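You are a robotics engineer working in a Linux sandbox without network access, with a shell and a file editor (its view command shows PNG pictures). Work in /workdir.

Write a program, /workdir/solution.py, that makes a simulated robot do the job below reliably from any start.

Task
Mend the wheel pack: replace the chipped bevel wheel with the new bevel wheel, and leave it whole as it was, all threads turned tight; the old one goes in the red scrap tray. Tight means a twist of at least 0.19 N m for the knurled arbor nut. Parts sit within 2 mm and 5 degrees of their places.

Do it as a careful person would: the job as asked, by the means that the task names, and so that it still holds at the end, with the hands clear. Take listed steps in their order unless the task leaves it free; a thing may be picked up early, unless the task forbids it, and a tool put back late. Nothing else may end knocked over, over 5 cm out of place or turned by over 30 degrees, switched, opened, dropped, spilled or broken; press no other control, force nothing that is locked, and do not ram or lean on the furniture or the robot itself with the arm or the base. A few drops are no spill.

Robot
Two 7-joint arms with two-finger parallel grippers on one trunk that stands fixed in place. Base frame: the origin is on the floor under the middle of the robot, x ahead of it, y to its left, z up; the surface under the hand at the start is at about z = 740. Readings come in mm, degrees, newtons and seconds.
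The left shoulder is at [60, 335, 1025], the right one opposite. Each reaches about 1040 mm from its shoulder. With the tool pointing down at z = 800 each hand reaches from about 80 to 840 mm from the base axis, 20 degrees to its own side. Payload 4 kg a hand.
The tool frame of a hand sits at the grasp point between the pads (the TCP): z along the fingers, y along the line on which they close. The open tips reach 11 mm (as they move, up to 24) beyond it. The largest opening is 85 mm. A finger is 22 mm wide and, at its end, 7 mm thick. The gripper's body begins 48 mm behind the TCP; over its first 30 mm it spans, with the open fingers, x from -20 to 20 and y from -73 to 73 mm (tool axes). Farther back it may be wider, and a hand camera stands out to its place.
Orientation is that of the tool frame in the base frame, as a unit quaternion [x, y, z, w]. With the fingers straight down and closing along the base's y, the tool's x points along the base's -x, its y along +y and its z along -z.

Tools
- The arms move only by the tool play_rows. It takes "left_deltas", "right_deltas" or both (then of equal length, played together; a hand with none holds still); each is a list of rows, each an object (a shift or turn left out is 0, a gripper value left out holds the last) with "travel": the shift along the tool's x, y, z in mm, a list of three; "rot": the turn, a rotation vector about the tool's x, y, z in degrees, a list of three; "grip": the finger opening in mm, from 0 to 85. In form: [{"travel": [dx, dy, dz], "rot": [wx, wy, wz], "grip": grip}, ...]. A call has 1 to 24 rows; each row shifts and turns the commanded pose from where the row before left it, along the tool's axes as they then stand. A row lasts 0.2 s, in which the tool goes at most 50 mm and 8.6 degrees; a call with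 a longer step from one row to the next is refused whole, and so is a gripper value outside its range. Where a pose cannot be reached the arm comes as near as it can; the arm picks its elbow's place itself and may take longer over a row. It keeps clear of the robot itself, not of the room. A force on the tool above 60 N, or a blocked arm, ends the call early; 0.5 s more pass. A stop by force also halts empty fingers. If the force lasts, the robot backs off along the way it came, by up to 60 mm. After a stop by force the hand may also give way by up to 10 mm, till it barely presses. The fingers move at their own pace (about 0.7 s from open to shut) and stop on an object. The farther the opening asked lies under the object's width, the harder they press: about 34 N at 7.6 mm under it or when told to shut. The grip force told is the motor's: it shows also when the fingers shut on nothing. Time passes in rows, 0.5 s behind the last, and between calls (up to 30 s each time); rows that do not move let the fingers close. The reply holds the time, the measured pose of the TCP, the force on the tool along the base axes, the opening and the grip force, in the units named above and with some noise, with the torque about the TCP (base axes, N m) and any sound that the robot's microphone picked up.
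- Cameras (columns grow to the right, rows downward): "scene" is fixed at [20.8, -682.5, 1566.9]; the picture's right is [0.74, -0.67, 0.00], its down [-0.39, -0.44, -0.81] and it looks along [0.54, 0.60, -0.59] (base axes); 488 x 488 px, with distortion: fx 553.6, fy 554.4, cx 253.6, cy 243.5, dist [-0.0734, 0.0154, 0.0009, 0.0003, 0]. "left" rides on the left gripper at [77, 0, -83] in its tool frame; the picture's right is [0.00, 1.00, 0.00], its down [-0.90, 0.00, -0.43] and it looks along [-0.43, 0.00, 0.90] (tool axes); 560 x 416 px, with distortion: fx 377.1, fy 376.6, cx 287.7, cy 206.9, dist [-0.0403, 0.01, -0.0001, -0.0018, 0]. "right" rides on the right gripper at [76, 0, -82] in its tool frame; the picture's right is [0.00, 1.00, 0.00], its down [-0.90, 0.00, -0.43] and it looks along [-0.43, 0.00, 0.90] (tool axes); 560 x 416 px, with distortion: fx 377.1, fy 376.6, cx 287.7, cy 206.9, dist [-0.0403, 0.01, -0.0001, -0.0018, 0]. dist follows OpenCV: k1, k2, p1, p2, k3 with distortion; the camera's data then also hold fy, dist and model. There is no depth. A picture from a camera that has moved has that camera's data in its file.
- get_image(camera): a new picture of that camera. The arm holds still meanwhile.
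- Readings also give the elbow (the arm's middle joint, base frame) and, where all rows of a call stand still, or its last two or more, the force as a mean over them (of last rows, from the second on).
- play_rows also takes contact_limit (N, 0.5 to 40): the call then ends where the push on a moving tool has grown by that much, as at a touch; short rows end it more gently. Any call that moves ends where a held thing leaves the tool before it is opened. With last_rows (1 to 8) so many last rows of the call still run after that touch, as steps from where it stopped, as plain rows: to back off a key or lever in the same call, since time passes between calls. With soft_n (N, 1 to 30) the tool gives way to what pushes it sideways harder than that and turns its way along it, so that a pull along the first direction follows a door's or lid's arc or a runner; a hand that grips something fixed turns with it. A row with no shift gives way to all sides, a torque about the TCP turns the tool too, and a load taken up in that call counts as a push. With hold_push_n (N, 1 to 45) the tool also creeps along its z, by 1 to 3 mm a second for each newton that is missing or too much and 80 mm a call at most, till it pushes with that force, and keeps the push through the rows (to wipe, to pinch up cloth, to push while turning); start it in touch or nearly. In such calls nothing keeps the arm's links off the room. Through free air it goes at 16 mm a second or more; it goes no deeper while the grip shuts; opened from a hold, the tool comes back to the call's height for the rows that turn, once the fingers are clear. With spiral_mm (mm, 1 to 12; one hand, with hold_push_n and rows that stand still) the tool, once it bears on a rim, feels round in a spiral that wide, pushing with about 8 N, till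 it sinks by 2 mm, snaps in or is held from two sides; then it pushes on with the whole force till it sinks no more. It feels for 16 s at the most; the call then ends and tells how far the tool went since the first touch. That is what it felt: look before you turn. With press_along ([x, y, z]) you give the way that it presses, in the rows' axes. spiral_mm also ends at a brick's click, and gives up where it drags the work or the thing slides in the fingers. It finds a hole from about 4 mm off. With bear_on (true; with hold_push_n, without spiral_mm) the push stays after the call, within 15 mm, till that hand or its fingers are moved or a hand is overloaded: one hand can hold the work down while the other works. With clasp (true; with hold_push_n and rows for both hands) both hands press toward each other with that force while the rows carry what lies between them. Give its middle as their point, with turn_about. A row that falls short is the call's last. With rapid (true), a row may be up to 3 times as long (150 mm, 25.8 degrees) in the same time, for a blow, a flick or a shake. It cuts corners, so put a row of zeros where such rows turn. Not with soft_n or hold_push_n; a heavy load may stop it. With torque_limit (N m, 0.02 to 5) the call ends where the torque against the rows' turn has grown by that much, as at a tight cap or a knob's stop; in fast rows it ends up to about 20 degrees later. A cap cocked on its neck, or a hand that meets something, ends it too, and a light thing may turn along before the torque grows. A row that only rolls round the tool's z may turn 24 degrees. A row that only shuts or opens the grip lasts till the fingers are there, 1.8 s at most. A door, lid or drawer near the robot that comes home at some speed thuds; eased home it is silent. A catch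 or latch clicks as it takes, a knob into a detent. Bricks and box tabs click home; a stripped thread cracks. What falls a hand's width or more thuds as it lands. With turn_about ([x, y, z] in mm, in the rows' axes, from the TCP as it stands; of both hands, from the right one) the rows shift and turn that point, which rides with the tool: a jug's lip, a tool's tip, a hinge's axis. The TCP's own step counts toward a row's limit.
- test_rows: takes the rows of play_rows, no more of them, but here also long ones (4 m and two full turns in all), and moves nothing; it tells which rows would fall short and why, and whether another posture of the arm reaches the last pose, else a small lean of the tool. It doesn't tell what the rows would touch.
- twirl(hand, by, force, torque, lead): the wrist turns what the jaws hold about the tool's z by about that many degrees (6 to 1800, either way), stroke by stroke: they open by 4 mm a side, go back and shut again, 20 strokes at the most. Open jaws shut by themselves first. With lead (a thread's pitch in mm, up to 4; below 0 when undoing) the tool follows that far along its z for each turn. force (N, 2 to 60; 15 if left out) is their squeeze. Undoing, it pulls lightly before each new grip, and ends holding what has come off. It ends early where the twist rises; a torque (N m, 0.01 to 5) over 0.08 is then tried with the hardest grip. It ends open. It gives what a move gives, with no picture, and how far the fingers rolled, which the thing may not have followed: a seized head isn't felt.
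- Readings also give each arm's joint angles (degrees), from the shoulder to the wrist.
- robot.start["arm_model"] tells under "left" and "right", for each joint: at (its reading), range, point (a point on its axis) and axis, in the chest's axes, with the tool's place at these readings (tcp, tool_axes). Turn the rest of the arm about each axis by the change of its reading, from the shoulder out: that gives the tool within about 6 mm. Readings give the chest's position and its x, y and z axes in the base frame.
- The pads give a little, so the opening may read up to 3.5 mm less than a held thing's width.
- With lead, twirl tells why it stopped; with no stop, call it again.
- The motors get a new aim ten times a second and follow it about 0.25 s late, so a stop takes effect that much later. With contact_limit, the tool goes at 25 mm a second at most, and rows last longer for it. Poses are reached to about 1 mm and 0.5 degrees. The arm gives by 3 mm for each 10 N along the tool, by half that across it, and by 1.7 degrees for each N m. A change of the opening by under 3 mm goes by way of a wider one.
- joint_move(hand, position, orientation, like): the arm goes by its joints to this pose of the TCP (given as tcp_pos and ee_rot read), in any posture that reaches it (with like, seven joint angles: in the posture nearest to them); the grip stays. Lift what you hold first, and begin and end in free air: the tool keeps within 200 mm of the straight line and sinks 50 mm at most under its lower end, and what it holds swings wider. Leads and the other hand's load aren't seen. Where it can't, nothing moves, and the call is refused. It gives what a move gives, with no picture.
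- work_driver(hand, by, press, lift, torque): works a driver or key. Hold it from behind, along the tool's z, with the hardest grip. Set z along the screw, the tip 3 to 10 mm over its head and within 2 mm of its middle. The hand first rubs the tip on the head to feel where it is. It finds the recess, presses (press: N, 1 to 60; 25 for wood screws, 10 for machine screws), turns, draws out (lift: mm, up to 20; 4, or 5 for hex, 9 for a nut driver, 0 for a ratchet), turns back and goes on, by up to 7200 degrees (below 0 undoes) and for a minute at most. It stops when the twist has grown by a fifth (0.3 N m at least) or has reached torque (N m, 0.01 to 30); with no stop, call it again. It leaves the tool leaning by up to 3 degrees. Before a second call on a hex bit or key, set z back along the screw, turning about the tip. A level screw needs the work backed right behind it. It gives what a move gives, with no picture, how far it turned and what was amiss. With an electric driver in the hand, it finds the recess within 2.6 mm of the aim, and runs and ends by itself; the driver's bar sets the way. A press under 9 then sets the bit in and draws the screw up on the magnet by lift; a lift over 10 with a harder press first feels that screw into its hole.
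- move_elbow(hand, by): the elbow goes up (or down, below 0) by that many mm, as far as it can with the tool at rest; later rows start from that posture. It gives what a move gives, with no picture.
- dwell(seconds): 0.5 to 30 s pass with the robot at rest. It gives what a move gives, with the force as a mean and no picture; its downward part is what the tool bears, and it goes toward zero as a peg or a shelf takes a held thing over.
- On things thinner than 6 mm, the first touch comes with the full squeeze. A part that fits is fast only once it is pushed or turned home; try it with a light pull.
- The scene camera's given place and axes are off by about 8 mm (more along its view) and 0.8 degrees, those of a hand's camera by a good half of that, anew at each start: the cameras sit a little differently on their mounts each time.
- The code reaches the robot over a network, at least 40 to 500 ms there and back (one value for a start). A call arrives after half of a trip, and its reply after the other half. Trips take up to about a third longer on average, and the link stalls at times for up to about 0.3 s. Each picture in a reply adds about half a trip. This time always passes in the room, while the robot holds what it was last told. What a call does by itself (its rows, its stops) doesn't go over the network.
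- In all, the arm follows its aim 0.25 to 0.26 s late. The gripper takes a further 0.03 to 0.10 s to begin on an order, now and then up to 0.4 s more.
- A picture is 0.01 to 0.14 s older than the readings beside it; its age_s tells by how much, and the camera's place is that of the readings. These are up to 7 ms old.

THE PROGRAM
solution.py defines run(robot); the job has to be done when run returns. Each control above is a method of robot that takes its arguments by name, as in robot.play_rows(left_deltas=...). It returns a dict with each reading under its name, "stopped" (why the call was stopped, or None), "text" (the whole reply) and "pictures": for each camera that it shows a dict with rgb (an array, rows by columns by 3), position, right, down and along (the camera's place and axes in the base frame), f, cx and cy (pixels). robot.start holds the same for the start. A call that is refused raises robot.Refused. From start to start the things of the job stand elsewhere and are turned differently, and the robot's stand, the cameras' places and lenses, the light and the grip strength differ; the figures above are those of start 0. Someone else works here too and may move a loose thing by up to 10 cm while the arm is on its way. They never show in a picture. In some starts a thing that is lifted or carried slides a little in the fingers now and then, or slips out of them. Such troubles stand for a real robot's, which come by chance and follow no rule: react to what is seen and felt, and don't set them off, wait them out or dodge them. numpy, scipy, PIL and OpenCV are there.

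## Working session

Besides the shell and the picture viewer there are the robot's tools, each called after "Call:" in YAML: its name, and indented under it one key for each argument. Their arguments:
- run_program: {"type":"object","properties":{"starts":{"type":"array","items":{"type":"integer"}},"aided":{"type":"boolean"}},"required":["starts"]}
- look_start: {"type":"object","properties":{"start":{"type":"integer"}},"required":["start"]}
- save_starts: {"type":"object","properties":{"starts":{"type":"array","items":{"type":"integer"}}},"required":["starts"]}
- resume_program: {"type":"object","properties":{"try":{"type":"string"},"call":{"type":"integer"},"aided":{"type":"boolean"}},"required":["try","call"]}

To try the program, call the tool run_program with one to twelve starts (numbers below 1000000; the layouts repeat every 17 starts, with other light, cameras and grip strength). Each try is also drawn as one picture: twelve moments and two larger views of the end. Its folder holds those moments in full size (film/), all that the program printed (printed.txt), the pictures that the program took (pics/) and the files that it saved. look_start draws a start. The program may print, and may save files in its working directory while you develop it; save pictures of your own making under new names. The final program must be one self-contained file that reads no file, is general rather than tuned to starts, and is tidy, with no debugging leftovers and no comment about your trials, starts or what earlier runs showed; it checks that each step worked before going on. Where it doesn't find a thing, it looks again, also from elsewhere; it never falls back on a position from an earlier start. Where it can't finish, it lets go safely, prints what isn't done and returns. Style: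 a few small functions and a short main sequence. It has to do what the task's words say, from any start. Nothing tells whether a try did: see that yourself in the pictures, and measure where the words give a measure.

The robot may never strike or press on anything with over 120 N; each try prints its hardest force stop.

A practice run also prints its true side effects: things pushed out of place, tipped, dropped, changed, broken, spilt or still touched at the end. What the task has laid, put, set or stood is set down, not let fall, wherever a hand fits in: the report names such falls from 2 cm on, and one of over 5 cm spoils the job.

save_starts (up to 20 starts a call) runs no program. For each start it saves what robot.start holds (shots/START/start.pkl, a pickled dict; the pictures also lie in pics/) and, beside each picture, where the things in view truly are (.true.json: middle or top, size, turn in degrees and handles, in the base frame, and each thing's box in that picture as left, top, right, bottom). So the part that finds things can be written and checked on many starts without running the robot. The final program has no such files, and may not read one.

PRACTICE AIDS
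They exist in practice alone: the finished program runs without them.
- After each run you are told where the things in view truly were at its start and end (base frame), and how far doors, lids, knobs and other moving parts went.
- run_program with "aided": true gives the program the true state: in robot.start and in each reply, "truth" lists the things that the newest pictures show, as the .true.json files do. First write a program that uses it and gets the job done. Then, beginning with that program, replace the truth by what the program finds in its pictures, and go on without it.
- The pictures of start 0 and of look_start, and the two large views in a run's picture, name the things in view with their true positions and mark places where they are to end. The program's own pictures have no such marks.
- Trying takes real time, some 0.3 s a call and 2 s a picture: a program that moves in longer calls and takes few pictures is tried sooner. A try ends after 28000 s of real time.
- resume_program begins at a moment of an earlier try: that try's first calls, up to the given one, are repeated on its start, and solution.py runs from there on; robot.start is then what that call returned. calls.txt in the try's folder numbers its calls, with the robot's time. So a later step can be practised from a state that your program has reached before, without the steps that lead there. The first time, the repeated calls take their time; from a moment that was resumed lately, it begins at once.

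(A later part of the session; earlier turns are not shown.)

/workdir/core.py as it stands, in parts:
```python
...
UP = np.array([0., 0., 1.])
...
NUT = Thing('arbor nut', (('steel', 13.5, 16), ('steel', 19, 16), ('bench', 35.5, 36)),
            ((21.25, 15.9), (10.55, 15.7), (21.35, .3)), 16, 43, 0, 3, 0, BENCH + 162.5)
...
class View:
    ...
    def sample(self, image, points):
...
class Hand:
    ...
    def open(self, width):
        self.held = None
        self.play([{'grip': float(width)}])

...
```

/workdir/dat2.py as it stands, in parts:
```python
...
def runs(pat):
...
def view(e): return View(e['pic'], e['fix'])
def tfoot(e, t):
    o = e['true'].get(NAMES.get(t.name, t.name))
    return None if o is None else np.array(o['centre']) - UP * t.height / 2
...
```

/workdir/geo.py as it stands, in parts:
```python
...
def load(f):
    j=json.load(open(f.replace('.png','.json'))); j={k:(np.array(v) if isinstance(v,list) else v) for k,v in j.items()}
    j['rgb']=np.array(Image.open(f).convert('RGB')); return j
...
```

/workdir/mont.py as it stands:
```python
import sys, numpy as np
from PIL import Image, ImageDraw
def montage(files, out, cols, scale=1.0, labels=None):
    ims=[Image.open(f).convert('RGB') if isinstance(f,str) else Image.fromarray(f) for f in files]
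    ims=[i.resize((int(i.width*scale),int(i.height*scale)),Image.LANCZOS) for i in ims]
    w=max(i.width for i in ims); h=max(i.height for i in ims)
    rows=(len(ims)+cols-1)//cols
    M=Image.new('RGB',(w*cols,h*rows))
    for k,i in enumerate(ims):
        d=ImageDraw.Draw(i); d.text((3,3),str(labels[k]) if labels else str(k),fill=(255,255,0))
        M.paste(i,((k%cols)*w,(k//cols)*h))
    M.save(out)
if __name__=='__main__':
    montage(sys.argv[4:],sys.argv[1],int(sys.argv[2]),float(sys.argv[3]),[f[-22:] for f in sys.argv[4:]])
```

```bash
cd /workdir && sed -n '/^9[0-9] /,/^15[0-9] /p' runs/018_start7/trace.txt | cut -c1-260 | sed 's/F\[[^]]*\] Tz [^ ]* //' | tail -52
```

```text
90 177.1 take_from_arbor:arbor/unscrew l [654.8  77.8 933.4] o42.1 q[ 26  52  10  44  -8  84 -62] ['contact_limit'] ["stopped in row 5 (left hand): the force on the tool changed by as much as was asked; the commanded pose now lies on
91 178.2 take_from_arbor:arbor/unscrew l [655.9  78.  933.6] o53.4 q[ 26  53  10  44  -8  84 -62] [] []
92 182.0 take_from_arbor:arbor/unscrew l [655.3  78.3 932.7] o53.4 q[ 18  53 -15  44  12  83  61] [] []
93 183.3 take_from_arbor:arbor/unscrew l [654.9  78.1 933.2] o42.8 q[ 18  53 -15  44  12  83  61] [] []
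94 186.1 take_from_arbor:arbor/unscrew l [655.5  78.2 933.6] o42.8 q[ 26  53  10  44  -8  84 -62] [] []
95 188.2 take_from_arbor:arbor/unscrew l [655.9  78.5 944.9] o42.8 q[ 26  52  10  43  -8  85 -62] ['contact_limit'] []
96 189.2 take_from_arbor:arbor/unscrew l [655.9  78.2 988.9] o42.8 q[ 26  52  10  35  -8  93 -62] [] []
97 191.8 lay_on_bench:arbor l [504.6 -11.2 991.7] o42.8 q[34 37 -7 64  4 79 -2] [] []
99 194.3 lay_on_bench:arbor l [504.7 -11.3 810.5] o42.8 q[34 48 -6 80  6 53 -4] [] []
100 197.8 lay_on_bench:arbor l [506.2 -11.7 765.2] o42.8 q[34 52 -6 81  6 48 -4] ['contact_limit'] ["stopped in row 14 (left hand): the force on the tool changed by as much as was asked; the commanded pose now lies on the row's lin"]
101 198.8 lay_on_bench:arbor l [506.2 -11.7 765.2] o61.2 q[34 52 -6 81  6 48 -4] [] []
102 201.0 lay_on_bench:arbor l [505.5 -12.9 990.1] o61.2 q[34 37 -8 64  4 79 -3] [] []
103 202.9 take_from_arbor:long l [656.3  77.3 989.1] o41.2 q[22 53 -3 34  2 94  0] [] []
104 203.9 take_from_arbor:long l [656.   77.9 932.2] o41.2 q[22 53 -3 44  3 83 -1] [] []
105 204.9 take_from_arbor:long l [655.3  77.6 930.5] o41.2 q[22 53 -3 45  2 83 -1] [] []
106 206.7 take_from_arbor:long l [654.1  79.1 908.6] o41.2 q[22 53 -3 48  2 79 -1] ['contact_limit'] []
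107 208.0 take_from_arbor:long l [654.   78.8 909.1] o31.2 q[22 53 -3 48  2 79 -1] [] []
108 211.2 take_from_arbor:long l [654.7  78.1 970.4] o31.2 q[22 52 -3 39  2 89  0] ['contact_limit'] []
109 212.0 take_from_arbor:long l [654.   78.5 989.2] o31.2 q[22 52 -3 35  2 93  0] [] []
110 214.4 lay_on_bench:long/free_spots l [ 404.3   83.8 1123.9] o31.2 q[ 76  11  28  86  20  80 -82] [] []
112 218.8 lay_on_bench:long l [505.8 -72.7 989.6] o31.2 q[ 60  33  48 122  62 -60 -47] [] []
113 220.4 lay_on_bench:long l [503.8 -70.2 843.3] o31.2 q[ 54  56  40 125  43 -77 -31] [] []
114 224.7 lay_on_bench:long l [505.1 -72.1 773. ] o31.2 q[ 52  67  36 122  36 -83 -27] ['contact_limit'] []
115 226.3 lay_on_bench:long l [505.2 -72.2 773. ] o50.3 q[ 52  67  36 122  36 -83 -27] [] []
116 228.5 lay_on_bench:long l [505.7 -72.  990. ] o50.3 q[ 60  33  47 122  62 -60 -47] [] []
117 230.0  l [505.9 -71.9 990.3] o41.6 q[ 60  33  47 122  62 -60 -47] [] []
118 232.4 take_from_bench:long/search:long l [458.2 -28.7 982.1] o85.4 q[  91   36   78  104  124  -54 -131] [] []
120 236.3 take_from_bench:long/take_stray:long/grips_on_stray:long l [458.3 -28.6 990.3] o85.4 q[  92   35   79  103  124  -55 -132] [] []
121 238.0 take_from_bench:long/take_stray:long/grips_on_stray:long l [455.2 101.  981.5] o85.4 q[ 51  18  45 109 136 -56 -90] [] []
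123 239.6 take_from_bench:long/take_stray:long l [455.4 100.9 990.2] o85.4 q[ 52  17  46 108 137 -57 -92] [] []
124 241.6 take_from_bench:long/take_stray:long l [511.7 -93.5 990.3] o52.3 q[  61   52   52   47  142  -94 -145] [] []
125 249.4 take_from_bench:long/take_stray:long l [511.6 -92.2 810.8] o52.3 q[  63   61   48   65  136  -72 -138] ['contact_limit'] []
126 250.3 take_from_bench:long/take_stray:long l [511.2 -93.5 807.4] o52.3 q[  64   61   48   65  136  -71 -138] [] []
127 252.7 take_from_bench:long/take_stray:long l [512.1 -92.6 771.6] o52.3 q[  63   64   47   66  134  -68 -137] ['contact_limit'] []
128 254.0 take_from_bench:long/take_stray:long l [512.1 -93.  771.8] o31.4 q[  63   64   47   66  135  -68 -137] [] []
129 256.2 take_from_bench:long/take_stray:long l [510.8 -92.7 991. ] o31.4 q[  61   51   52   48  142  -94 -145] [] []
130 259.1 take_from_bench:long/put_aside/free_spots l [ 417.4   61.7 1104.8] o31.4 q[  84   71  142   88  114 -118 -175] [] ['left hand out of reach, approached as far as the arm can: row 11 (row 11: joint 6, 7 at its end (1 is at the
131 261.3  l [ 449.5  351.2 1090.1] o31.4 q[  51   41  106   88  140 -102 -130] [] []
132 263.5 take_from_bench:long/put_aside/free_spots l [ 409.   108.2 1116.8] o31.4 q[  82   70  145   90  120 -118 -176] [] ['left hand out of reach, approached as far as the arm can: row 7 (row 7: joint 6, 7 at its end (1 is at the s
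133 265.4  l [ 449.6  352.1 1090.8] o31.4 q[  51   42  108   88  138 -103 -129] [] []
134 267.6 take_from_bench:long/put_aside/free_spots l [ 408.5  108.8 1118.3] o31.4 q[  82   70  144   90  120 -118 -176] [] ['left hand out of reach, approached as far as the arm can: row 7 (row 7: joint 6, 7 at its end (1 is at the 
135 269.6  l [ 449.3  351.2 1090. ] o31.4 q[  51   42  108   88  139 -103 -129] [] []
136 271.8 take_from_bench:long/put_aside/free_spots l [ 409.3  108.7 1118.4] o31.4 q[  82   70  144   90  120 -117 -175] [] ['left hand out of reach, approached as far as the arm can: row 7 (row 7: joint 6, 7 at its end (1 is at the 
137 273.8  l [ 449.6  348.7 1089.7] o31.4 q[  51   42  108   88  139 -103 -129] [] []
138 276.0 take_from_bench:long/put_aside/free_spots l [ 409.7  110.7 1118.4] o31.4 q[  82   70  145   90  120 -117 -175] [] ['left hand out of reach, approached as far as the arm can: row 7 (row 7: joint 6, 7 at its end (1 is at the 
139 277.9  l [ 450.5  351.5 1091.6] o31.4 q[  50   42  107   88  139 -104 -129] [] []
140 280.1 take_from_bench:long/put_aside/free_spots l [ 407.9  108.8 1117. ] o31.4 q[  82   70  145   90  120 -118 -175] [] ['left hand out of reach, approached as far as the arm can: row 7 (row 7: joint 6, 7 at its end (1 is at the 
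141 282.3  l [ 450.3  351.  1090.1] o31.4 q[  51   42  108   88  138 -103 -129] [] []
142 284.5 take_from_bench:long/put_aside/free_spots l [ 408.8  108.5 1118.4] o31.4 q[  82   70  145   90  120 -118 -175] [] ['left hand out of reach, approached as far as the arm can: row 7 (row 7: joint 6, 7 at its end (1 is at the s
143 286.4  l [ 448.5  351.1 1091.2] o31.4 q[  51   42  108   88  139 -103 -129] [] []
144 288.6 let_go/put_aside/free_spots l [ 409.7  109.3 1118.1] o31.4 q[  82   70  145   90  120 -117 -176] [] ['left hand out of reach, approached as far as the arm can: row 7 (row 7: joint 6, 7 at its end (1 is at the shoulder); short
145 289.6 let_go r [ 450.6 -349.7 1089.1] o85.2 q[-26  13 -29  85   7  84  -4] [] []
```

```bash
cd /workdir && awk '$2>745 && $2<1040' runs/018_start13/trace.txt | sed "s/\['contact_limit'\]/CL/; s/\['torque_limit'\]/TL/; s/\[.stopped in row \([0-9]*\).*asked.*/stop\1/; s/ q\[[^]]*\]//; s/ \[\]//g; s/  */ /g" | cut -c1-170 | head -150; awk '$1>745 && $1<1040' runs/018_start13/printed.txt | sed 's/ *$//' | cut -c1-200
```

```text
368 747.5 take_from_bench:arbor l [406.1 119.3 989.6] F[ 1.1 -0.2 -0.3] Tz 0.01 o61.2
369 749.6 take_from_bench:arbor l [405.7 118.7 809.8] F[ 0.3 -0.4 0.1] Tz 0.0 o61.2
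371 751.3 take_from_bench:arbor l [405.7 118.5 782.6] F[-0.4 0.6 0.4] Tz -0.03 o61.2
373 753.7 take_from_bench:arbor l [405.3 118.5 765.3] F[0.3 0. 0. ] Tz -0.04 o61.2 CL
374 755.1 take_from_bench:arbor l [405.4 118.5 765.5] F[0.5 0.2 0.7] Tz -0.06 o42.8
375 758.1 take_from_bench:arbor l [406.2 118.6 990.8] F[ 0.5 0.1 -0.5] Tz -0.02 o27.8 ['heard: thud', 'stopped in row 8 (left hand): the held thing left the tool; the com
376 759.5 l [406.2 118.6 990.7] F[-0.2 -0.1 -0.1] Tz 0.05 o61.3
377 763.2 take_from_bench:arbor/search:arbor l [349.3 88.1 982.3] F[ 0. -0.3 -0.7] Tz 0.04 o85.3
379 765.4 take_from_bench:arbor l [348.8 88.6 990.4] F[ 0.6 -0.7 -0.9] Tz -0.02 o85.3
380 767.4 take_from_bench:arbor l [436. 134.6 989. ] F[ 0.1 -0.2 -0.3] Tz -0.01 o61.5
381 769.4 take_from_bench:arbor l [436.9 134.4 810.7] F[-0.2 -0.3 0.2] Tz -0.03 o61.5
383 771.0 take_from_bench:arbor l [437.9 134.1 782.4] F[ 0.2 -0.4 0.1] Tz 0.02 o61.5
384 772.0 take_from_bench:arbor l [436.3 134.4 782.6] F[ 1.2 0.6 -0.3] Tz 0.03 o61.5
386 774.4 take_from_bench:arbor l [436.4 135. 765.1] F[-0.4 0.1 0. ] Tz -0.04 o61.5 CL
387 776.0 take_from_bench:arbor l [436.5 134.9 765.4] F[-0.1 0.4 0.1] Tz -0.01 o42.4
388 779.2 take_from_bench:arbor l [435.2 134.1 989.1] F[ 0. 0.1 -2.4] Tz 0.02 o42.4
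389 781.0 screw_on:arbor/thread_on:arbor l [555.4 26.4 988.4] F[-0.1 -0.2 -2.2] Tz 0.0 o42.4
390 782.2 screw_on:arbor/thread_on:arbor l [555.6 28.5 962.8] F[-0.2 -0.3 -1.1] Tz -0.03 o42.4
392 784.6 screw_on:arbor/thread_on:arbor l [555.1 28.4 946.4] F[ 0.6 0.3 -1.1] Tz 0.01 o42.4
393 786.3 screw_on:arbor/thread_on:arbor l [556.2 28.7 946.5] F[ 0.4 0.4 -0.5] Tz 0.02 o42.4
394 787.4 screw_on:arbor/thread_on:arbor l [555.3 28.1 946.7] F[-0.2 0. -2.8] Tz 0.01 o42.4
395 788.4 screw_on:arbor/thread_on:arbor l [556.5 28.2 947. ] F[ 0. 0. -1.9] Tz 0.03 o42.4
396 789.5 screw_on:arbor/thread_on:arbor l [555. 28.2 946. ] F[-0.8 -0.3 -1.6] Tz 0.01 o42.4
397 792.3 screw_on:arbor/thread_on:arbor l [555.8 27.8 928.1] F[ 0.2 -0.1 -1.6] Tz 0.04 o42.4 CL
398 793.5 screw_on:arbor l [555.8 27.8 928.4] F[ 0.4 0.1 -0.5] Tz -0.03 o53.4
399 794.9 screw_on:arbor l [554.5 27.9 934.2] F[-0.1 0.8 1.2] Tz -0.01 o53.4
400 796.3 screw_on:arbor l [554.6 27.9 934.2] F[-0.1 -0.4 -0.3] Tz -0.03 o42.0
401 797.8 screw_on:arbor l [554.6 27.8 934.2] F[ 0.1 -0.4 0.8] Tz 0.0 o42.0 CL stop3
402 800.8 screw_on:arbor l [554.7 28.1 934.3] F[0.1 0. 0.4] Tz 0.01 o42.0 TL
403 802.1 screw_on:arbor l [554.6 28. 934.2] F[-0.1 -0.3 0.2] Tz 0.02 o53.4
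404 806.1 screw_on:arbor l [554.6 27.4 932.4] F[-0.8 -0.4 0.2] Tz 0.0 o53.4
405 807.5 screw_on:arbor l [554.7 27.4 932.3] F[0.2 0.4 0.9] Tz 0.01 o42.7
406 809.1 screw_on:arbor l [554.7 27.4 932.3] F[1.4 0.1 0.3] Tz 0.0 o42.7 CL stop4
407 812.1 screw_on:arbor l [555.1 27.9 932.3] F[-0.1 -0.2 -0.5] Tz -0.04 o42.7 TL
408 813.4 screw_on:arbor l [554.8 28. 932.5] F[-0.5 0.8 -0.6] Tz 0.02 o53.4
409 817.5 screw_on:arbor l [554.7 27.8 932.3] F[-0.3 0.5 0.1] Tz -0.01 o53.4
410 818.8 screw_on:arbor l [554.5 27.7 932.3] F[ 0.4 0.5 -0.6] Tz 0.0 o42.6
411 821.8 screw_on:arbor l [554.6 27.9 932.3] F[-0.5 -0.9 0.1] Tz -0.01 o42.6 TL
412 823.0 screw_on:arbor l [554.6 28. 932.3] F[ 0.4 -0.9 0. ] Tz 0.01 o53.2
413 827.1 screw_on:arbor l [554.3 27.7 932.6] F[0.3 0.4 0.3] Tz 0.0 o53.2
414 828.5 screw_on:arbor l [554.5 27.8 932.5] F[-0.2 1.2 0.6] Tz -0.04 o42.1
415 831.5 screw_on:arbor l [554.9 28.3 932.2] F[-0.1 -0.1 1.4] Tz 0.01 o41.7 TL
416 832.7 screw_on:arbor l [554.9 28.3 932.2] F[ 0.1 -0.2 0.1] Tz -0.03 o53.2
417 836.8 screw_on:arbor l [554.5 27.7 932.9] F[0.4 0.3 0.2] Tz -0.01 o53.2
418 838.1 screw_on:arbor l [555.1 27.9 932.1] F[-0.2 0.5 -0.2] Tz -0.04 o42.7
419 841.2 screw_on:arbor l [555.5 28.4 932.2] F[0.5 0.5 0.4] Tz -0.03 o42.7 TL
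420 842.5 screw_on:arbor l [554.3 27.9 932.5] F[-0.5 -0.3 0.7] Tz 0.03 o53.3
421 846.8 screw_on:arbor l [554.7 27.7 931.6] F[-0.6 0.4 -0.6] Tz -0.01 o53.3
422 848.0 screw_on:arbor l [554.7 27.9 931.3] F[ 0.1 0.1 -0.9] Tz -0.01 o42.7
423 851.2 screw_on:arbor l [554.9 28.2 931.3] F[ 0.2 -0.5 0.4] Tz 0.02 o42.7 TL
424 852.5 screw_on:arbor l [554.8 28.4 931.2] F[ 0.4 -0.4 1. ] Tz -0.02 o52.9
425 856.5 screw_on:arbor l [555.2 28.1 930.5] F[0.2 0.1 0.2] Tz -0.02 o52.9
426 858.0 screw_on:arbor l [554.4 27.9 930.2] F[-0.8 -0.4 0.1] Tz -0.04 o42.4
427 861.1 screw_on:arbor l [555.2 27.9 930.3] F[-0.7 -0.5 -0.2] Tz 0.02 o42.4 TL
428 862.3 screw_on:arbor l [555.2 28. 930.4] F[-0.1 0.6 0.2] Tz 0.0 o52.7
429 866.3 screw_on:arbor l [554.7 27.5 930.6] F[ 0.2 -0.2 0.5] Tz -0.01 o52.7
430 867.7 screw_on:arbor l [555. 27.6 930.8] F[-0.3 -0.2 0.4] Tz 0.01 o42.9
431 870.7 screw_on:arbor l [554.8 27.8 930.8] F[0.2 0.2 0.6] Tz -0.03 o42.9 TL
432 872.0 screw_on:arbor l [554.9 27.7 930.8] F[1. 0.1 0.1] Tz 0.01 o53.2
433 876.1 screw_on:arbor l [554.8 27.7 928.7] F[-0.8 0.2 0.3] Tz 0.0 o53.2
434 877.6 screw_on:arbor l [555.1 27.7 929.5] F[0.4 0.5 0.2] Tz 0.02 o41.6
435 880.6 screw_on:arbor l [554.8 27.4 929.5] F[-0.1 -0.6 -0.6] Tz 0.02 o41.6 TL
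436 881.9 screw_on:arbor l [554.8 27.5 929.5] F[-0.5 -0.2 -0.1] Tz 0.02 o53.1
437 886.0 screw_on:arbor l [555.3 27.6 929.3] F[ 0.4 0.6 -0.6] Tz -0.04 o53.1
438 887.4 screw_on:arbor l [555.3 27.7 929.1] F[ 0. 0.2 -0.1] Tz 0.0 o42.6
439 890.4 screw_on:arbor l [555. 27.9 929.2] F[ 0.1 -0.4 -0.2] Tz 0.02 o42.6 TL
440 891.6 screw_on:arbor l [555.1 27.9 929.2] F[0.6 0. 0.3] Tz 0.01 o53.2
441 895.6 screw_on:arbor l [554.6 27.5 928.3] F[ 0.5 -0.3 -1.6] Tz 0.0 o53.2
442 897.1 screw_on:arbor l [554.3 27.5 929.1] F[-0.7 0.7 0.5] Tz -0.04 o41.9
443 900.2 screw_on:arbor l [554.7 28.4 929.1] F[-0.3 0.2 -0.3] Tz 0.02 o41.9 TL
444 901.5 screw_on:arbor l [554.7 28.3 929.1] F[-0.1 -0.6 -0.6] Tz 0.03 o53.6
445 905.5 screw_on:arbor l [554.7 27.9 927.8] F[ 0.3 -0.3 -0.5] Tz -0.03 o53.6
446 906.9 screw_on:arbor l [554.6 27.8 927.6] F[ 0.7 0. -1.2] Tz -0.01 o42.3
447 909.9 screw_on:arbor l [554.8 28.2 927.7] F[-0.4 -0.3 0.2] Tz 0.0 o42.3 TL
448 911.1 screw_on:arbor l [554.9 28.1 927.7] F[ 0.3 -0.7 -0.7] Tz 0.02 o52.6
449 915.1 screw_on:arbor l [554.4 27.8 927.8] F[ 0.4 -0.1 -0.2] Tz 0.0 o52.6
450 916.3 screw_on:arbor l [554.4 27.9 927.9] F[-0.1 -0.8 -0.5] Tz 0.03 o42.5
451 919.3 screw_on:arbor l [554.6 28.2 928. ] F[-0.6 -0.1 0. ] Tz -0.03 o42.5 TL
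452 920.5 screw_on:arbor l [554.6 28.1 927.9] F[-0.5 0.1 0.2] Tz -0.01 o53.3
453 924.7 screw_on:arbor l [555.1 27.5 927.7] F[ 0.6 -0.5 -0.6] Tz 0.01 o53.3
454 926.1 screw_on:arbor l [554.9 27.7 927.7] F[ 0.3 1. -0.5] Tz 0.04 o41.6
455 929.1 screw_on:arbor l [554.8 28.4 927.8] F[-0.9 0.6 0. ] Tz -0.02 o41.6 TL
456 930.4 screw_on:arbor l [554.8 28.4 927.7] F[0.2 0.3 0.2] Tz 0.0 o53.2
457 934.5 screw_on:arbor l [554.5 27.5 927.6] F[-0.2 -0.8 -0.2] Tz 0.01 o53.2
458 935.9 screw_on:arbor l [554.5 27.8 927.4] F[-0.4 0.7 0.6] Tz 0.03 o42.4
459 939.0 screw_on:arbor l [554.7 28.4 927.8] F[ 0.3 0.3 -0.1] Tz 0.01 o42.4 TL
460 940.2 screw_on:arbor l [554.7 28.3 927.7] F[0.8 0.3 0.4] Tz -0.02 o53.3
461 944.2 screw_on:arbor l [554.5 28. 928. ] F[-0.6 -0.6 -0.7] Tz 0.0 o53.3
462 945.5 screw_on:arbor l [555.2 28.2 927.6] F[ 0.3 -0.2 0.9] Tz 0.0 o42.3
463 948.5 screw_on:arbor l [555. 28. 927.6] F[-0.2 -0.4 0.2] Tz -0.02 o42.3 TL
464 949.7 screw_on:arbor l [555. 28.1 927.7] F[ 0.6 -0.2 0.9] Tz 0.02 o52.8
465 953.7 screw_on:arbor l [554.3 27.9 927.6] F[ 1. 0.1 -0.1] Tz -0.01 o52.8
466 955.1 screw_on:arbor l [554.4 27.4 927.6] F[-0.5 0.8 1.1] Tz -0.02 o42.0
467 958.1 screw_on:arbor l [555.1 28.2 928.1] F[-1.2 1.6 0.1] Tz 0.0 o42.0 TL
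468 959.9 screw_on:arbor l [555.1 27.7 928. ] F[-0.2 0.1 0.1] Tz 0.0 o52.9
469 964.1 screw_on:arbor l [555.1 27.7 927.3] F[-0.9 0.3 0.5] Tz -0.02 o52.9
470 965.3 screw_on:arbor l [555.1 27.9 927.2] F[ 1.2 0.9 -0.3] Tz -0.01 o43.1
471 968.3 screw_on:arbor l [554.6 27.6 927.3] F[-0.1 -0.7 -0.2] Tz -0.04 o43.1 TL
472 969.5 screw_on:arbor l [554.7 27.7 927.2] F[ 0.1 0. -0.4] Tz 0.03 o53.0
473 973.5 screw_on:arbor l [554.2 28.1 927.6] F[ 0.1 0.1 -0.1] Tz 0.0 o53.0
474 974.8 screw_on:arbor l [554.5 27.9 927.3] F[-0.3 -0.1 0.1] Tz 0.01 o41.7
475 977.8 screw_on:arbor l [554.8 27.9 927.4] F[-1. -0.1 0. ] Tz 0.0 o41.7 TL
476 979.1 screw_on:arbor l [554.7 27.9 927.4] F[0.8 0.9 0.4] Tz 0.03 o53.2
477 983.1 screw_on:arbor l [554.5 28. 928. ] F[ 0. -0.3 0. ] Tz -0.03 o53.2
478 984.5 screw_on:arbor l [554.5 28.1 927.7] F[-0.4 -0.7 -0.6] Tz -0.04 o42.9
479 987.5 screw_on:arbor l [554.4 27.9 927.8] F[-0.9 0.1 -0.1] Tz 0.0 o42.9 TL
480 988.8 screw_on:arbor l [554.5 28.1 927.7] F[-0.8 -0.3 0.4] Tz 0.01 o53.1
481 992.8 screw_on:arbor l [554.8 28.2 927.5] F[0.1 0.4 0. ] Tz -0.02 o53.1
482 994.0 screw_on:arbor l [554.9 27.9 927.5] F[-1.3 -0.2 0.2] Tz 0.03 o42.5
483 997.1 screw_on:arbor l [554.6 27.7 927.5] F[-0.1 -0.3 1. ] Tz -0.02 o42.5 TL
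484 998.3 screw_on:arbor l [554.7 27.7 927.4] F[0.2 0.9 0.2] Tz 0.0 o52.7
485 1002.3 screw_on:arbor l [555.1 28. 927.8] F[ 0.5 0.3 -0.8] Tz 0.01 o52.7
486 1003.5 screw_on:arbor l [554.5 27.7 927.9] F[ 0.2 -0.3 0. ] Tz -0.02 o42.4
487 1007.2 screw_on:arbor l [555.2 27.6 928. ] F[0.5 2.4 2.3] Tz 0.01 o42.4 TL
488 1008.5 screw_on:arbor l [554.6 26.7 927. ] F[-0.5 -0.2 0.2] Tz -0.01 o52.6
489 1012.5 screw_on:arbor l [555. 28.2 929.1] F[ 0.1 -1. -0.1] Tz -0.03 o52.6
490 1013.7 screw_on:arbor l [555.1 28.4 929.6] F[-1. 0.3 2.7] Tz -0.01 o42.9
491 1016.7 screw_on:arbor l [554.6 28. 929.6] F[ 0.5 -2.2 2.5] Tz 0.0 o42.9 TL
492 1017.9 screw_on:arbor l [554.4 29.2 928.5] F[ 0.3 -0.5 -0.8] Tz 0.03 o53.5
493 1022.0 screw_on:arbor l [554.9 27.4 928.5] F[ 0.3 -0.2 -0.3] Tz 0.05 o53.5
494 1023.1 screw_on:arbor l [554.6 27.3 928.6] F[-0.7 1.2 0.1] Tz 0.0 o41.5
495 1026.2 screw_on:arbor l [555. 28.2 928.7] F[-2.3 2.7 1.3] Tz 0.04 o41.5 TL
496 1027.5 screw_on:arbor l [555.2 27.1 928.7] F[0.2 0.3 0.5] Tz 0.0 o61.1
497 1028.5 l [555.1 27.1 929. ] F[0.3 0. 0.3] Tz 0.01 o61.1
498 1030.7 take_from_arbor:arbor/unscrew l [555.3 27.5 989.6] F[ 0.7 -1.4 -0.2] Tz -0.03 o61.1
499 1031.7 take_from_arbor:arbor/unscrew l [555.2 27.4 989.5] F[-0.1 0. 0.7] Tz -0.02 o61.1
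500 1033.6 take_from_arbor:arbor/unscrew l [555.1 27.5 951.5] F[ 0.7 0.6 -0.2] Tz 0.02 o61.1
501 1034.6 take_from_arbor:arbor/unscrew l [554.8 28.5 950.2] F[-0.3 -0.6 0.1] Tz -0.02 o61.1
502 1035.6 take_from_arbor:arbor/unscrew l [555.4 27.8 950.1] F[-0.5 -0.4 0.2] Tz 0.03 o61.1
503 1037.8 take_from_arbor:arbor/unscrew l [554.4 28.2 927. ] F[-0.6 0. -0.9] Tz -0.02 o61.1 CL
504 1039.4 take_from_arbor:arbor/unscrew l [554.6 28.2 927. ] F[-0.1 0. 1. ] Tz -0.01 o53.4
750   fit 370 ['take_from_bench:arbor'] arbor nut [405.5 118.3 740. ] q 0.65 moved [-0.2 -0.7  0. ] err [ 0.5 -0.7  0. ]
751   fit 372 ['take_from_bench:arbor'] arbor nut [405.3 118.2 740. ] q 0.64 moved [-0.2 -0.1  0. ] err [ 0.3 -0.8  0. ]
758 !! ['take_from_bench:arbor'] ['heard: thud', 'stopped in row 8 (left hand): the held thing left the tool; the commanded pose is now the measured one']
758 raised in take_from_bench:arbor Lost('the arbor nut slipped out of the fingers')
763   fit 378 ['search:arbor'] arbor nut [436.6 135.  740. ] q 0.85 moved [1.7 1.1 0. ] err [ 0.6 -0.   0. ]
763   find 378 arbor nut [436.6 135.  740. ] (array([ 0.6, -0. ,  0. ]), 180)
769   fit 382 ['take_from_bench:arbor'] arbor nut [436.4 134.4 740. ] q 0.73 moved [-0.2 -0.6  0. ] err [ 0.4 -0.6  0. ]
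772   fit 385 ['take_from_bench:arbor'] arbor nut [436.4 134.5 740. ] q 0.62 moved [0.1 0.1 0. ] err [ 0.4 -0.5  0. ]
782   fit 391 ['measure_hold:arbor'] arbor nut [555.4  27.4 937.4] q 0.63 moved [-0.4 -0.9  2.9] err [ 0.4 -0.6  0.4]
782 hold arbor nut [-0.8  0.   0.1] true [-0.8 -0.1  0.5] 180
1028 raised in screw_on:arbor Lost('the nut does not run down to its seat')
```

```bash
cd /workdir && cat > t14.py <<'E'
from dat2 import *
from mont import montage
for d, L in runs('018_start13'):
    ims=[]; lab=[]
    for e in L:
        if e['pic']['n'] in (370,372,382,385,391,378) or (e['tag'].startswith('screw_on') and len(ims)<8):
            v=view(e); f=tfoot(e,NUT)
            uv = np.dstack(np.meshgrid(np.arange(560.), np.arange(416.))).astype(np.float32)
            a,b=v.sample(uv,(f+UP*8)[None,None])[0,0]
            s=70; a=int(np.clip(a,s,560-s)); b=int(np.clip(b,s,416-s))
            ims.append(cv2.resize((255*(e['pic']['rgb'][b-s:b+s,a-s:a+s]/255.)**.7).astype(np.uint8),None,fx=3,fy=3,interpolation=cv2.INTER_CUBIC)); lab.append(f"{e['pic']['n']} tilt {e['true']['knurled arbor nut'].get('tilt')}")
    montage(ims,'view/nutflip.png',4,1,lab)
    print(L[-1]['true'].get('knurled arbor nut'))
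E
python t14.py
```

```text
{'name': 'knurled arbor nut', 'centre': [554.0, 28.0, 943.0], 'size': [43.0, 43.0, 16.0], 'yaw': -114.0, 'tilt': 180, 'foot_top_z': [935.0, 951.0]}
```

View /workdir/view/nutflip.png

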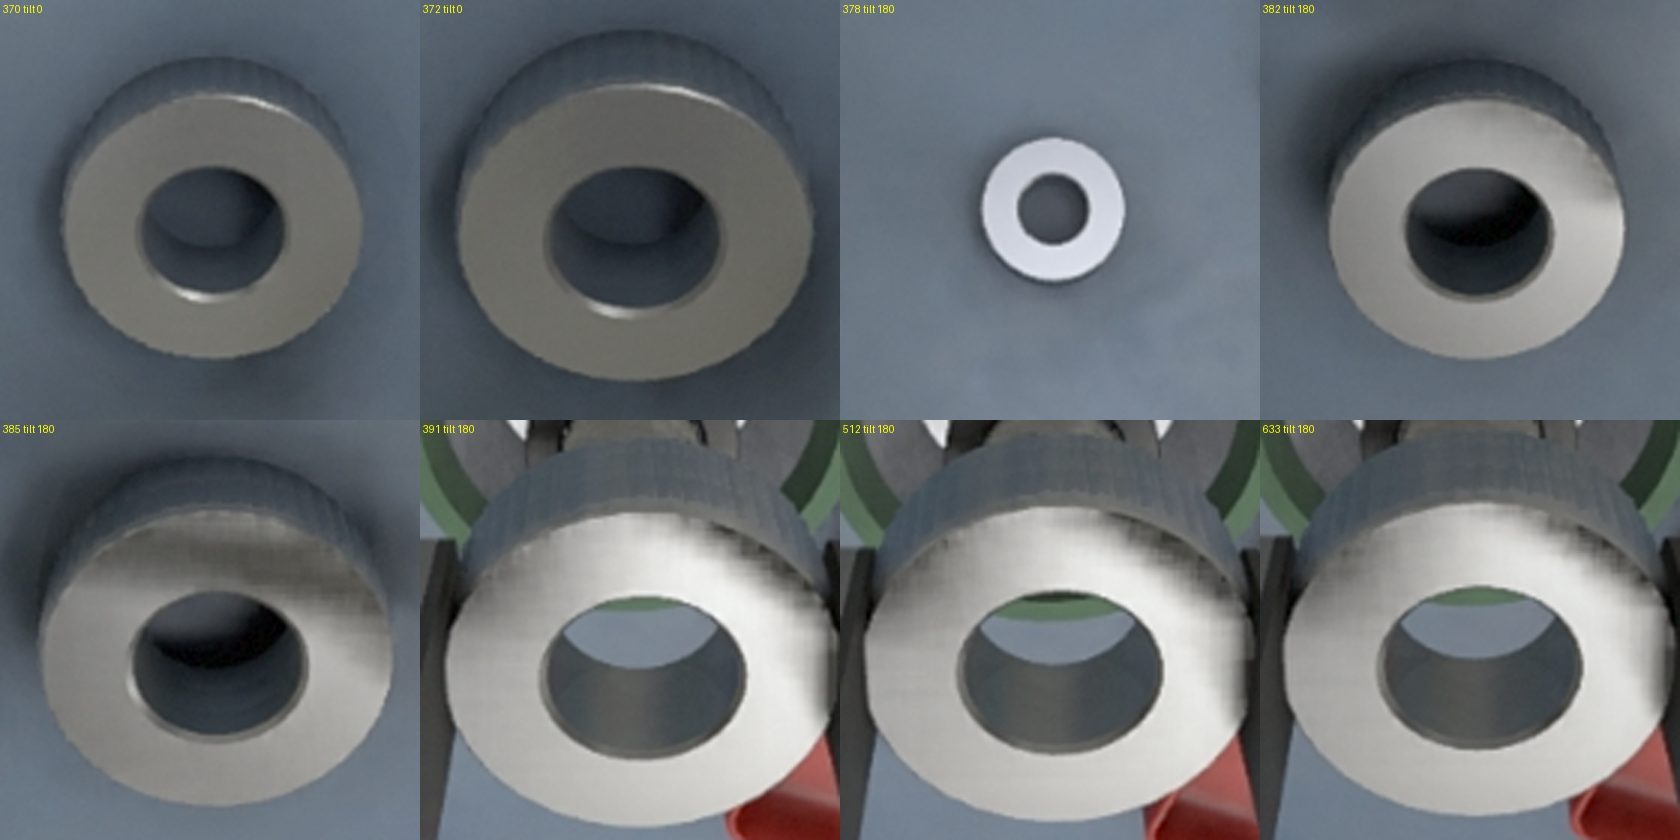

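```bash
cd /workdir && for d in runs/01[2-8]_*; do awk -v d=$d '/raised.*slipped/{print d, $0; w=1; next} w&&/find|hold/{print "      ", $0; w=0}' $d/printed.txt | sed 's/ *$//' | cut -c1-190; done
```

```text
runs/014_start19 238 raised in lay_on_bench:arbor Lost('the arbor nut slipped out of the fingers')
       246   find 106 arbor nut [405.2 167.  740. ] ([1.0], array([ 1.2, -0. ,  0. ]))
runs/014_start19 309 raised in lay_on_bench:long Lost('the long spacer slipped out of the fingers')
       314   find 140 long spacer None None
runs/014_start30 360 raised in take_from_bench:new Lost('the new bevel wheel slipped out of the fingers')
       365   find 184 new bevel wheel [510.1 180.2 740. ] ([1.0], array([0.1, 0.2, 0. ]))
runs/014_start30 495 raised in take_from_bench:long Lost('the long spacer slipped out of the fingers')
       500   find 278 long spacer [367.9 -20.8 740. ] ([0.8799999952316284], array([2.9, 4.2, 6. ]))
runs/015_start11 216 raised in lay_on_bench:arbor Lost('the arbor nut slipped out of the fingers')
           place = view.find(thing)
runs/015_start15 207 raised in lay_on_bench:arbor Lost('the arbor nut slipped out of the fingers')
           place = view.find(thing)
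runs/015_start19 242 raised in lay_on_bench:arbor Lost('the arbor nut slipped out of the fingers')
           place = view.find(thing)
runs/015_start22 213 raised in lay_on_bench:arbor Lost('the arbor nut slipped out of the fingers')
           place = view.find(thing)
runs/015_start30 224 raised in lay_on_bench:arbor Lost('the arbor nut slipped out of the fingers')
           place = view.find(thing)
runs/015_start4 217 raised in lay_on_bench:arbor Lost('the arbor nut slipped out of the fingers')
           place = view.find(thing)
runs/016_start11 240 raised in lay_on_bench:long Lost('the long spacer slipped out of the fingers')
       244   find 112 long spacer [418.   32.9 740. ] ([1.0], array([-0. , -0.1,  0. ]))
runs/016_start11 318 raised in lay_on_bench:middle Lost('the middle spacer slipped out of the fingers')
       322   find 156 middle spacer [405.9  57.7 740. ] ([1.0], array([-0.1,  0.7,  0. ]))
runs/016_start15 229 raised in lay_on_bench:long Lost('the long spacer slipped out of the fingers')
       232   find 115 long spacer [415.9  89.5 740. ] ([0.8700000047683716], array([-0.1, -0.5,  0. ]))
runs/016_start15 303 raised in lay_on_bench:middle Lost('the middle spacer slipped out of the fingers')
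       307   find 157 middle spacer [481.2 272.  740. ] ([0.9300000071525574], array([ 0.2, -1. ,  0. ]))
runs/016_start19 279 raised in lay_on_bench:long Lost('the long spacer slipped out of the fingers')
       282   find 117 long spacer [532.5 169.8 740. ] ([0.7400000095367432], array([1.5, 0.8, 0. ]))
runs/016_start19 301 raised in take_from_bench:long Lost('the long spacer slipped out of the fingers')
       307   find 129 long spacer [577.7 182.  740. ] ([0.47999998927116394], array([ 2.7, -2. ,  2. ]))
runs/016_start22 246 raised in lay_on_bench:long Lost('the long spacer slipped out of the fingers')
       251   find 117 long spacer [ 491.6 -156.4  740. ] ([0.0], array([-84.4, -72.4,   0. ]))
runs/016_start22 362 raised in lay_on_bench:middle Lost('the middle spacer slipped out of the fingers')
       366   find 179 middle spacer [ 557.1 -167.5  740. ] ([1.0], array([-0.9, -0.5,  0. ]))
runs/016_start30 272 raised in lay_on_bench:long Lost('the long spacer slipped out of the fingers')
       276   find 128 long spacer [391.3  -6.3 740. ] ([0.03999999910593033], array([-91.7, -61.3,   0. ]))
runs/016_start4 244 raised in lay_on_bench:long Lost('the long spacer slipped out of the fingers')
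       250   find 115 long spacer [521.  -54.1 740. ] ([1.0], array([0. , 0.9, 0. ]))
runs/016_start4 329 raised in lay_on_bench:middle Lost('the middle spacer slipped out of the fingers')
       332   find 159 middle spacer [556.2 -64.8 740. ] ([1.0], array([0.2, 0.2, 0. ]))
runs/017_start0 222 raised in lay_on_bench:long Lost('the long spacer slipped out of the fingers')
       226   find 117 long spacer [416.4 -25.2 740. ] (array([ 0.4, -0.2,  0. ]), 0)
runs/017_start0 299 raised in lay_on_bench:middle Lost('the middle spacer slipped out of the fingers')
       302   find 164 middle spacer [545.3 186.8 740. ] (array([0.3, 0.8, 0. ]), 0)
runs/017_start0 353 raised in lay_in_tray:chipped Lost('the chipped bevel wheel slipped out of the fingers')
       355   find 196 chipped bevel wheel [ 613.  -132.4  740. ] (array([1. , 0.6, 0. ]), 0)
runs/017_start1 314 raised in lay_on_bench:middle Lost('the middle spacer slipped out of the fingers')
       318   find 144 middle spacer None None
runs/017_start12 243 raised in lay_on_bench:long Lost('the long spacer slipped out of the fingers')
       247   find 132 long spacer [ 461.3 -121.7  740. ] (array([0.3, 0.3, 0. ]), 180)
runs/017_start12 313 raised in lay_on_bench:middle Lost('the middle spacer slipped out of the fingers')
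       316   find 178 middle spacer [ 696.3 -155.3  740. ] (array([  41.3, -133.3, -106. ]), 0)
runs/017_start12 361 raised in lay_in_tray:chipped Lost('the chipped bevel wheel slipped out of the fingers')
       364   find 208 chipped bevel wheel [ 736.7 -255.6  740. ] (array([  81.7, -233.6,  -86. ]), 0)
runs/017_start12 377 raised in take_from_bench:chipped Lost('the chipped bevel wheel slipped out of the fingers')
       380   find 225 chipped bevel wheel [ 734.5 -256.2  740. ] (array([  79.5, -234.2,  -86. ]), 0)
runs/017_start12 462 raised in thread_on:middle Lost('the middle spacer slipped out of the fingers')
       475   find 301 middle spacer [573.8  82.6 740. ] (array([ -81.2,  104.6, -106. ]), 0)
runs/017_start19 256 raised in lay_on_bench:long Lost('the long spacer slipped out of the fingers')
       264   find 116 long spacer [424.   57.4 740. ] (array([ 0. , -0.6,  0. ]), 180)
runs/017_start19 353 raised in lay_on_bench:middle Lost('the middle spacer slipped out of the fingers')
       357   find 161 middle spacer None None
runs/017_start19 434 raised in lay_in_tray:chipped Lost('the chipped bevel wheel slipped out of the fingers')
       437   find 204 chipped bevel wheel None None
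runs/017_start30 241 raised in lay_on_bench:long Lost('the long spacer slipped out of the fingers')
       245   find 121 long spacer [473.2 -43.1 740. ] (array([ 0.2, -1.1,  0. ]), 0)
runs/017_start30 294 raised in lay_on_bench:cup Lost('the cup wheel slipped out of the fingers')
       301   find 153 cup wheel [524.9 295.1 740. ] (array([0.9, 0.1, 0. ]), 0)
runs/017_start30 359 raised in lay_on_bench:middle Lost('the middle spacer slipped out of the fingers')
       363   find 186 middle spacer [477.5 112.2 740. ] (array([ 1.5, -0.8,  0. ]), 180)
runs/017_start30 420 raised in lay_in_tray:chipped Lost('the chipped bevel wheel slipped out of the fingers')
       422   find 219 chipped bevel wheel None None
runs/017_start31 214 raised in lay_on_bench:long Lost('the long spacer slipped out of the fingers')
       217   find 114 long spacer None None
runs/017_start5 220 raised in lay_on_bench:long Lost('the long spacer slipped out of the fingers')
       223   find 118 long spacer [ 563.  -107.7  740. ] (array([0. , 0.3, 0. ]), 0)
runs/017_start5 324 raised in lay_on_bench:middle Lost('the middle spacer slipped out of the fingers')
       326   find 177 middle spacer None None
runs/017_start6 272 raised in lay_on_bench:middle Lost('the middle spacer slipped out of the fingers')
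       274   find 144 middle spacer [697.8  49.2 740. ] (array([0.8, 0.2, 0. ]), 180)
runs/018_start1 224 raised in lay_on_bench:arbor Lost('the arbor nut slipped out of the fingers')
       231   find 101 arbor nut [393.3   6.5 740. ] (array([-0.7, -0.5,  0. ]), 0)
runs/018_start13 758 raised in take_from_bench:arbor Lost('the arbor nut slipped out of the fingers')
       763   find 378 arbor nut [436.6 135.  740. ] (array([ 0.6, -0. ,  0. ]), 180)
runs/018_start21 303 raised in put_aside Lost('the long spacer slipped out of the fingers')
       309   find 135 long spacer None None
runs/018_start28 230 raised in lay_on_bench:long Lost('the long spacer slipped out of the fingers')
       236   find 128 long spacer None None
runs/018_start28 579 raised in put_aside Lost('the long spacer slipped out of the fingers')
       584   find 351 long spacer [447.1 114.  740. ] (array([0.1, 1. , 3. ]), 90)
runs/018_start6 604 raised in thread_on:cup Lost('the cup wheel slipped out of the fingers')
       607   find 334 cup wheel [614.7 299.4 740. ] (array([-0.3, -0.6,  0. ]), 0)
```

```bash
cd /workdir && for d in runs/01[4-8]_*; do echo $d $(grep "screw_on:arbor/thread_on" $d/trace.txt | grep contact_limit | sed 's/.* [lr] \[\([^]]*\)\] F\[\([^]]*\)\].*limit.\] \(.\{18\}\).*/\1 F \2 \3/' | head -3); done; grep -n "joint_move\|efused" runs/018_start7/calls.txt | head; sed -n 128,136p runs/018_start7/calls.txt | cut -c1-200
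```

```text
runs/014_start10 605.6 78.8 934.5 F -0.4 0.4 -0.1 ["stopped in row 1
runs/014_start14 606. 29.1 934.3 F 0. 1.6 -0.4 ["stopped in row 8
runs/014_start15
runs/014_start19
runs/014_start22 655. -121.6 934.5 F -0.3 -0.8 -0.2 ["stopped in row 1 654.7 -122.3 934.1 F 0.7 0.6 -0.2 ["stopped in row 1 655.3 -121.3 933.9 F 0. 0.5 -0.1 ["stopped in row 9
runs/014_start3 554.4 77.5 934.6 F 0.2 -0.1 0.2 ["stopped in row 1
runs/014_start30
runs/014_start8 555.8 78.6 933.8 F 0.7 2.2 0.5 ["stopped in row 9
runs/015_start11
runs/015_start15
runs/015_start19
runs/015_start22
runs/015_start30
runs/015_start4
runs/016_start11 555.3 -22.6 935.1 F -0.2 -0.2 -0.1 ["stopped in row 1
runs/016_start15 555.4 28.5 934.4 F -0.9 -0.3 0.9 ["stopped in row 1
runs/016_start19
runs/016_start22
runs/016_start30
runs/016_start4 655.1 -22.2 934. F -0.2 -0.1 0.2 ["stopped in row 1
runs/017_start0 555.4 28.4 935.1 F 0.4 -0.7 0.6 ["stopped in row 1
runs/017_start1
runs/017_start12 655.2 -21.4 935.9 F -0.1 0.8 -2.6 ["stopped in row 8 655. -21.4 933.8 F -0.1 0.1 -0.1 ["stopped in row 1
runs/017_start19
runs/017_start30
runs/017_start31
runs/017_start5
runs/017_start6
runs/018_start1
runs/018_start13 397 792.3 screw_on:arbor/thread_on:arbor l [555.8 27.8 928.1] F[ 0.2 -0.1 -1.6] Tz 0.04 o42.4 q[ 29 42 -5 66 4 72 -68] ['contact_limit'] [] 515 1057.5 screw_on:arbor/thread_on:arbor l [554.7 27.4 929.7] F[-0.8 -0.4 -1.7] Tz 0.0 o41.7 q[ 30 42 -3 66 2 72 -66] ['contact_limit'] [] 635 1323.6 screw_on:arbor/thread_on:arbor l [555.7 27.8 929. ] F[ 0.1 0.1 -1.8] Tz -0.01 o41.8 q[ 31 42 -1 66 1 72 -66] ['contact_limit'] []
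runs/018_start21
runs/018_start28 555. -22.7 934.3 F 0. -0.7 0.5 ["stopped in row 9
runs/018_start31 605.2 28.1 933.7 F -0.3 -0.9 0. ["stopped in row 1
runs/018_start5 655. -122.2 933.9 F 0.9 -1.2 -0.1 ["stopped in row 1
runs/018_start6 605.2 28.3 933.9 F 0.7 -0.3 -0.1 ["stopped in row 1
runs/018_start7
1:1 7.6 s joint_move
2:2 15.4 s joint_move
128 254.0 s play_rows
129 256.2 s play_rows
130 259.1 s play_rows
131 261.3 s play_rows
132 263.5 s play_rows
133 265.4 s play_rows
134 267.6 s play_rows
135 269.6 s play_rows
136 271.8 s play_rows
```

View /workdir/start0/pics/000_scene.png

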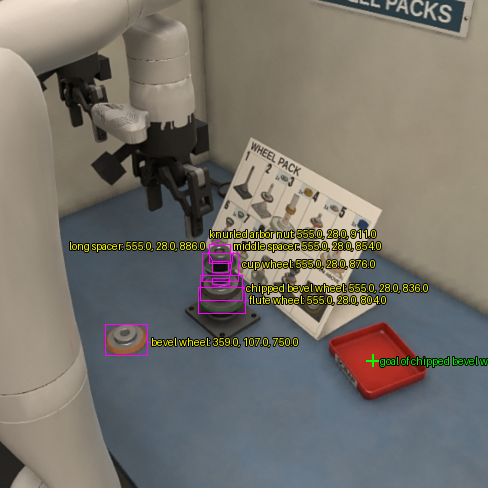

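```bash
cd /workdir && cat > t15.py <<'E'
from dat2 import *
from mont import montage
uv = np.dstack(np.meshgrid(np.arange(560.), np.arange(416.))).astype(np.float32)
ims=[]; lab=[]
for d, L in runs('018_*'):
    for i,e in enumerate(L):
        if 'grips_on_stray' in e['tag'] and len(ims)<24:
          for e2 in (L[i-1], e):
            o=e2['true'].get('long spacer')
            if not o: continue
            v=view(e2); c=np.array(o['centre'])
            a,b=v.sample(uv,c[None,None])[0,0]
            s=45; a=int(np.clip(a,s,560-s)); b=int(np.clip(b,s,416-s))
            im=cv2.resize((255*(e2['pic']['rgb'][b-s:b+s,a-s:a+s]/255.)**.6).astype(np.uint8),None,fx=3,fy=3,interpolation=cv2.INTER_CUBIC)
            ims.append(im); lab.append(f"{d[14:]} {e2['pic']['n']} t{e2['t']:.0f} {c[:2]} yaw {o['yaw']}")
montage(ims,'view/ly.png',6,1,lab)
p=pickle.load(open('shots/0/start.pkl','rb'))['pictures']['scene']
for u,v_ in ((440,305),(487,328),(200,172),(70,210)):
    r=np.array(p['along'])+np.array(p['right'])*(u-p['cx'])/p['f']+np.array(p['down'])*(v_-p['cy'])/p['f']
    print(u,v_,p['position']+r*(740-p['position'][2])/r[2])
E
python t15.py; grep -E "lying|find|ways" runs/018_start31/printed.txt | sed 's/ *$//' | cut -c1-160 | sed -n 3,24p
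```

```text
440 305 [ 936.3 -278.3  740. ]
487 328 [ 947.6 -384.7  740. ]
200 172 [913.3 562.6 740. ]
70 210 [510.  628.9 740. ]
42   find 19 wheel pack [602.6  25.9 740. ] (array([-2.4, -2.1,  0. ]), 0)
59   find 30 red scrap tray [ 613.4 -269.9  740. ] (array([1.4, 2.1, 0. ]), 0)
225   lying long spacer [ 420.7 -150.5  740. ] 0.6 180
225   lying long spacer [ 420.7 -146.6  740. ] 0.45 180
225   lying long spacer [561.4 -24.3 740. ] 0.28 270
225   lying long spacer [441.4  12.8 740. ] 0.22 10
225   lying long spacer [ 424.4 -150.4  740. ] 0.4 90
225   lying long spacer [557.   55.2 740. ] 0.19 350
225   find 115 long spacer [ 420.7 -150.5  740. ] (array([-0.3, -0.5,  3. ]), 90)
231   lying long spacer [ 421.3 -141.9  740. ] 0.5 180
231 ways [ 421.3 -141.9  740. ] [(32, 0, 0, 60), (32, -20, -180, 40), (32, 0, -180, 60)] {'centre': [421.0, -150.0, 756.0], 'yaw': -91.0, 'tilt': 90}
269   find 134 long spacer [ 517.2 -122.7  740. ] (array([-7.8,  8.3,  2. ]), 150)
297   lying long spacer [448.7 -19.2 740. ] 0.54 190
297   lying long spacer [ 303.3 -136.   740. ] 0.23 340
297   lying long spacer [561.6 -20.1 740. ] 0.21 270
297   lying long spacer [553.3  67.2 740. ] 0.18 50
297   lying long spacer [359.6 120.  740. ] 0.19 50
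297   lying long spacer [453.  -18.6 740. ] 0.4 100
297   find 153 long spacer [448.7 -19.2 740. ] (array([0.7, 0.8, 4. ]), 90)
302   lying long spacer [440.7 -20.  740. ] 0.43 280
302 ways [440.7 -20.  740. ] [(32, -20, -80, 40), (32, 0, -80, 60), (32, -20, -170, 40)] {'centre': [448.0, -20.0, 756.0], 'yaw': -82.0, 'tilt': 90}
337   lying long spacer [ 514.9 -122.7  740. ] 0.49 220
```

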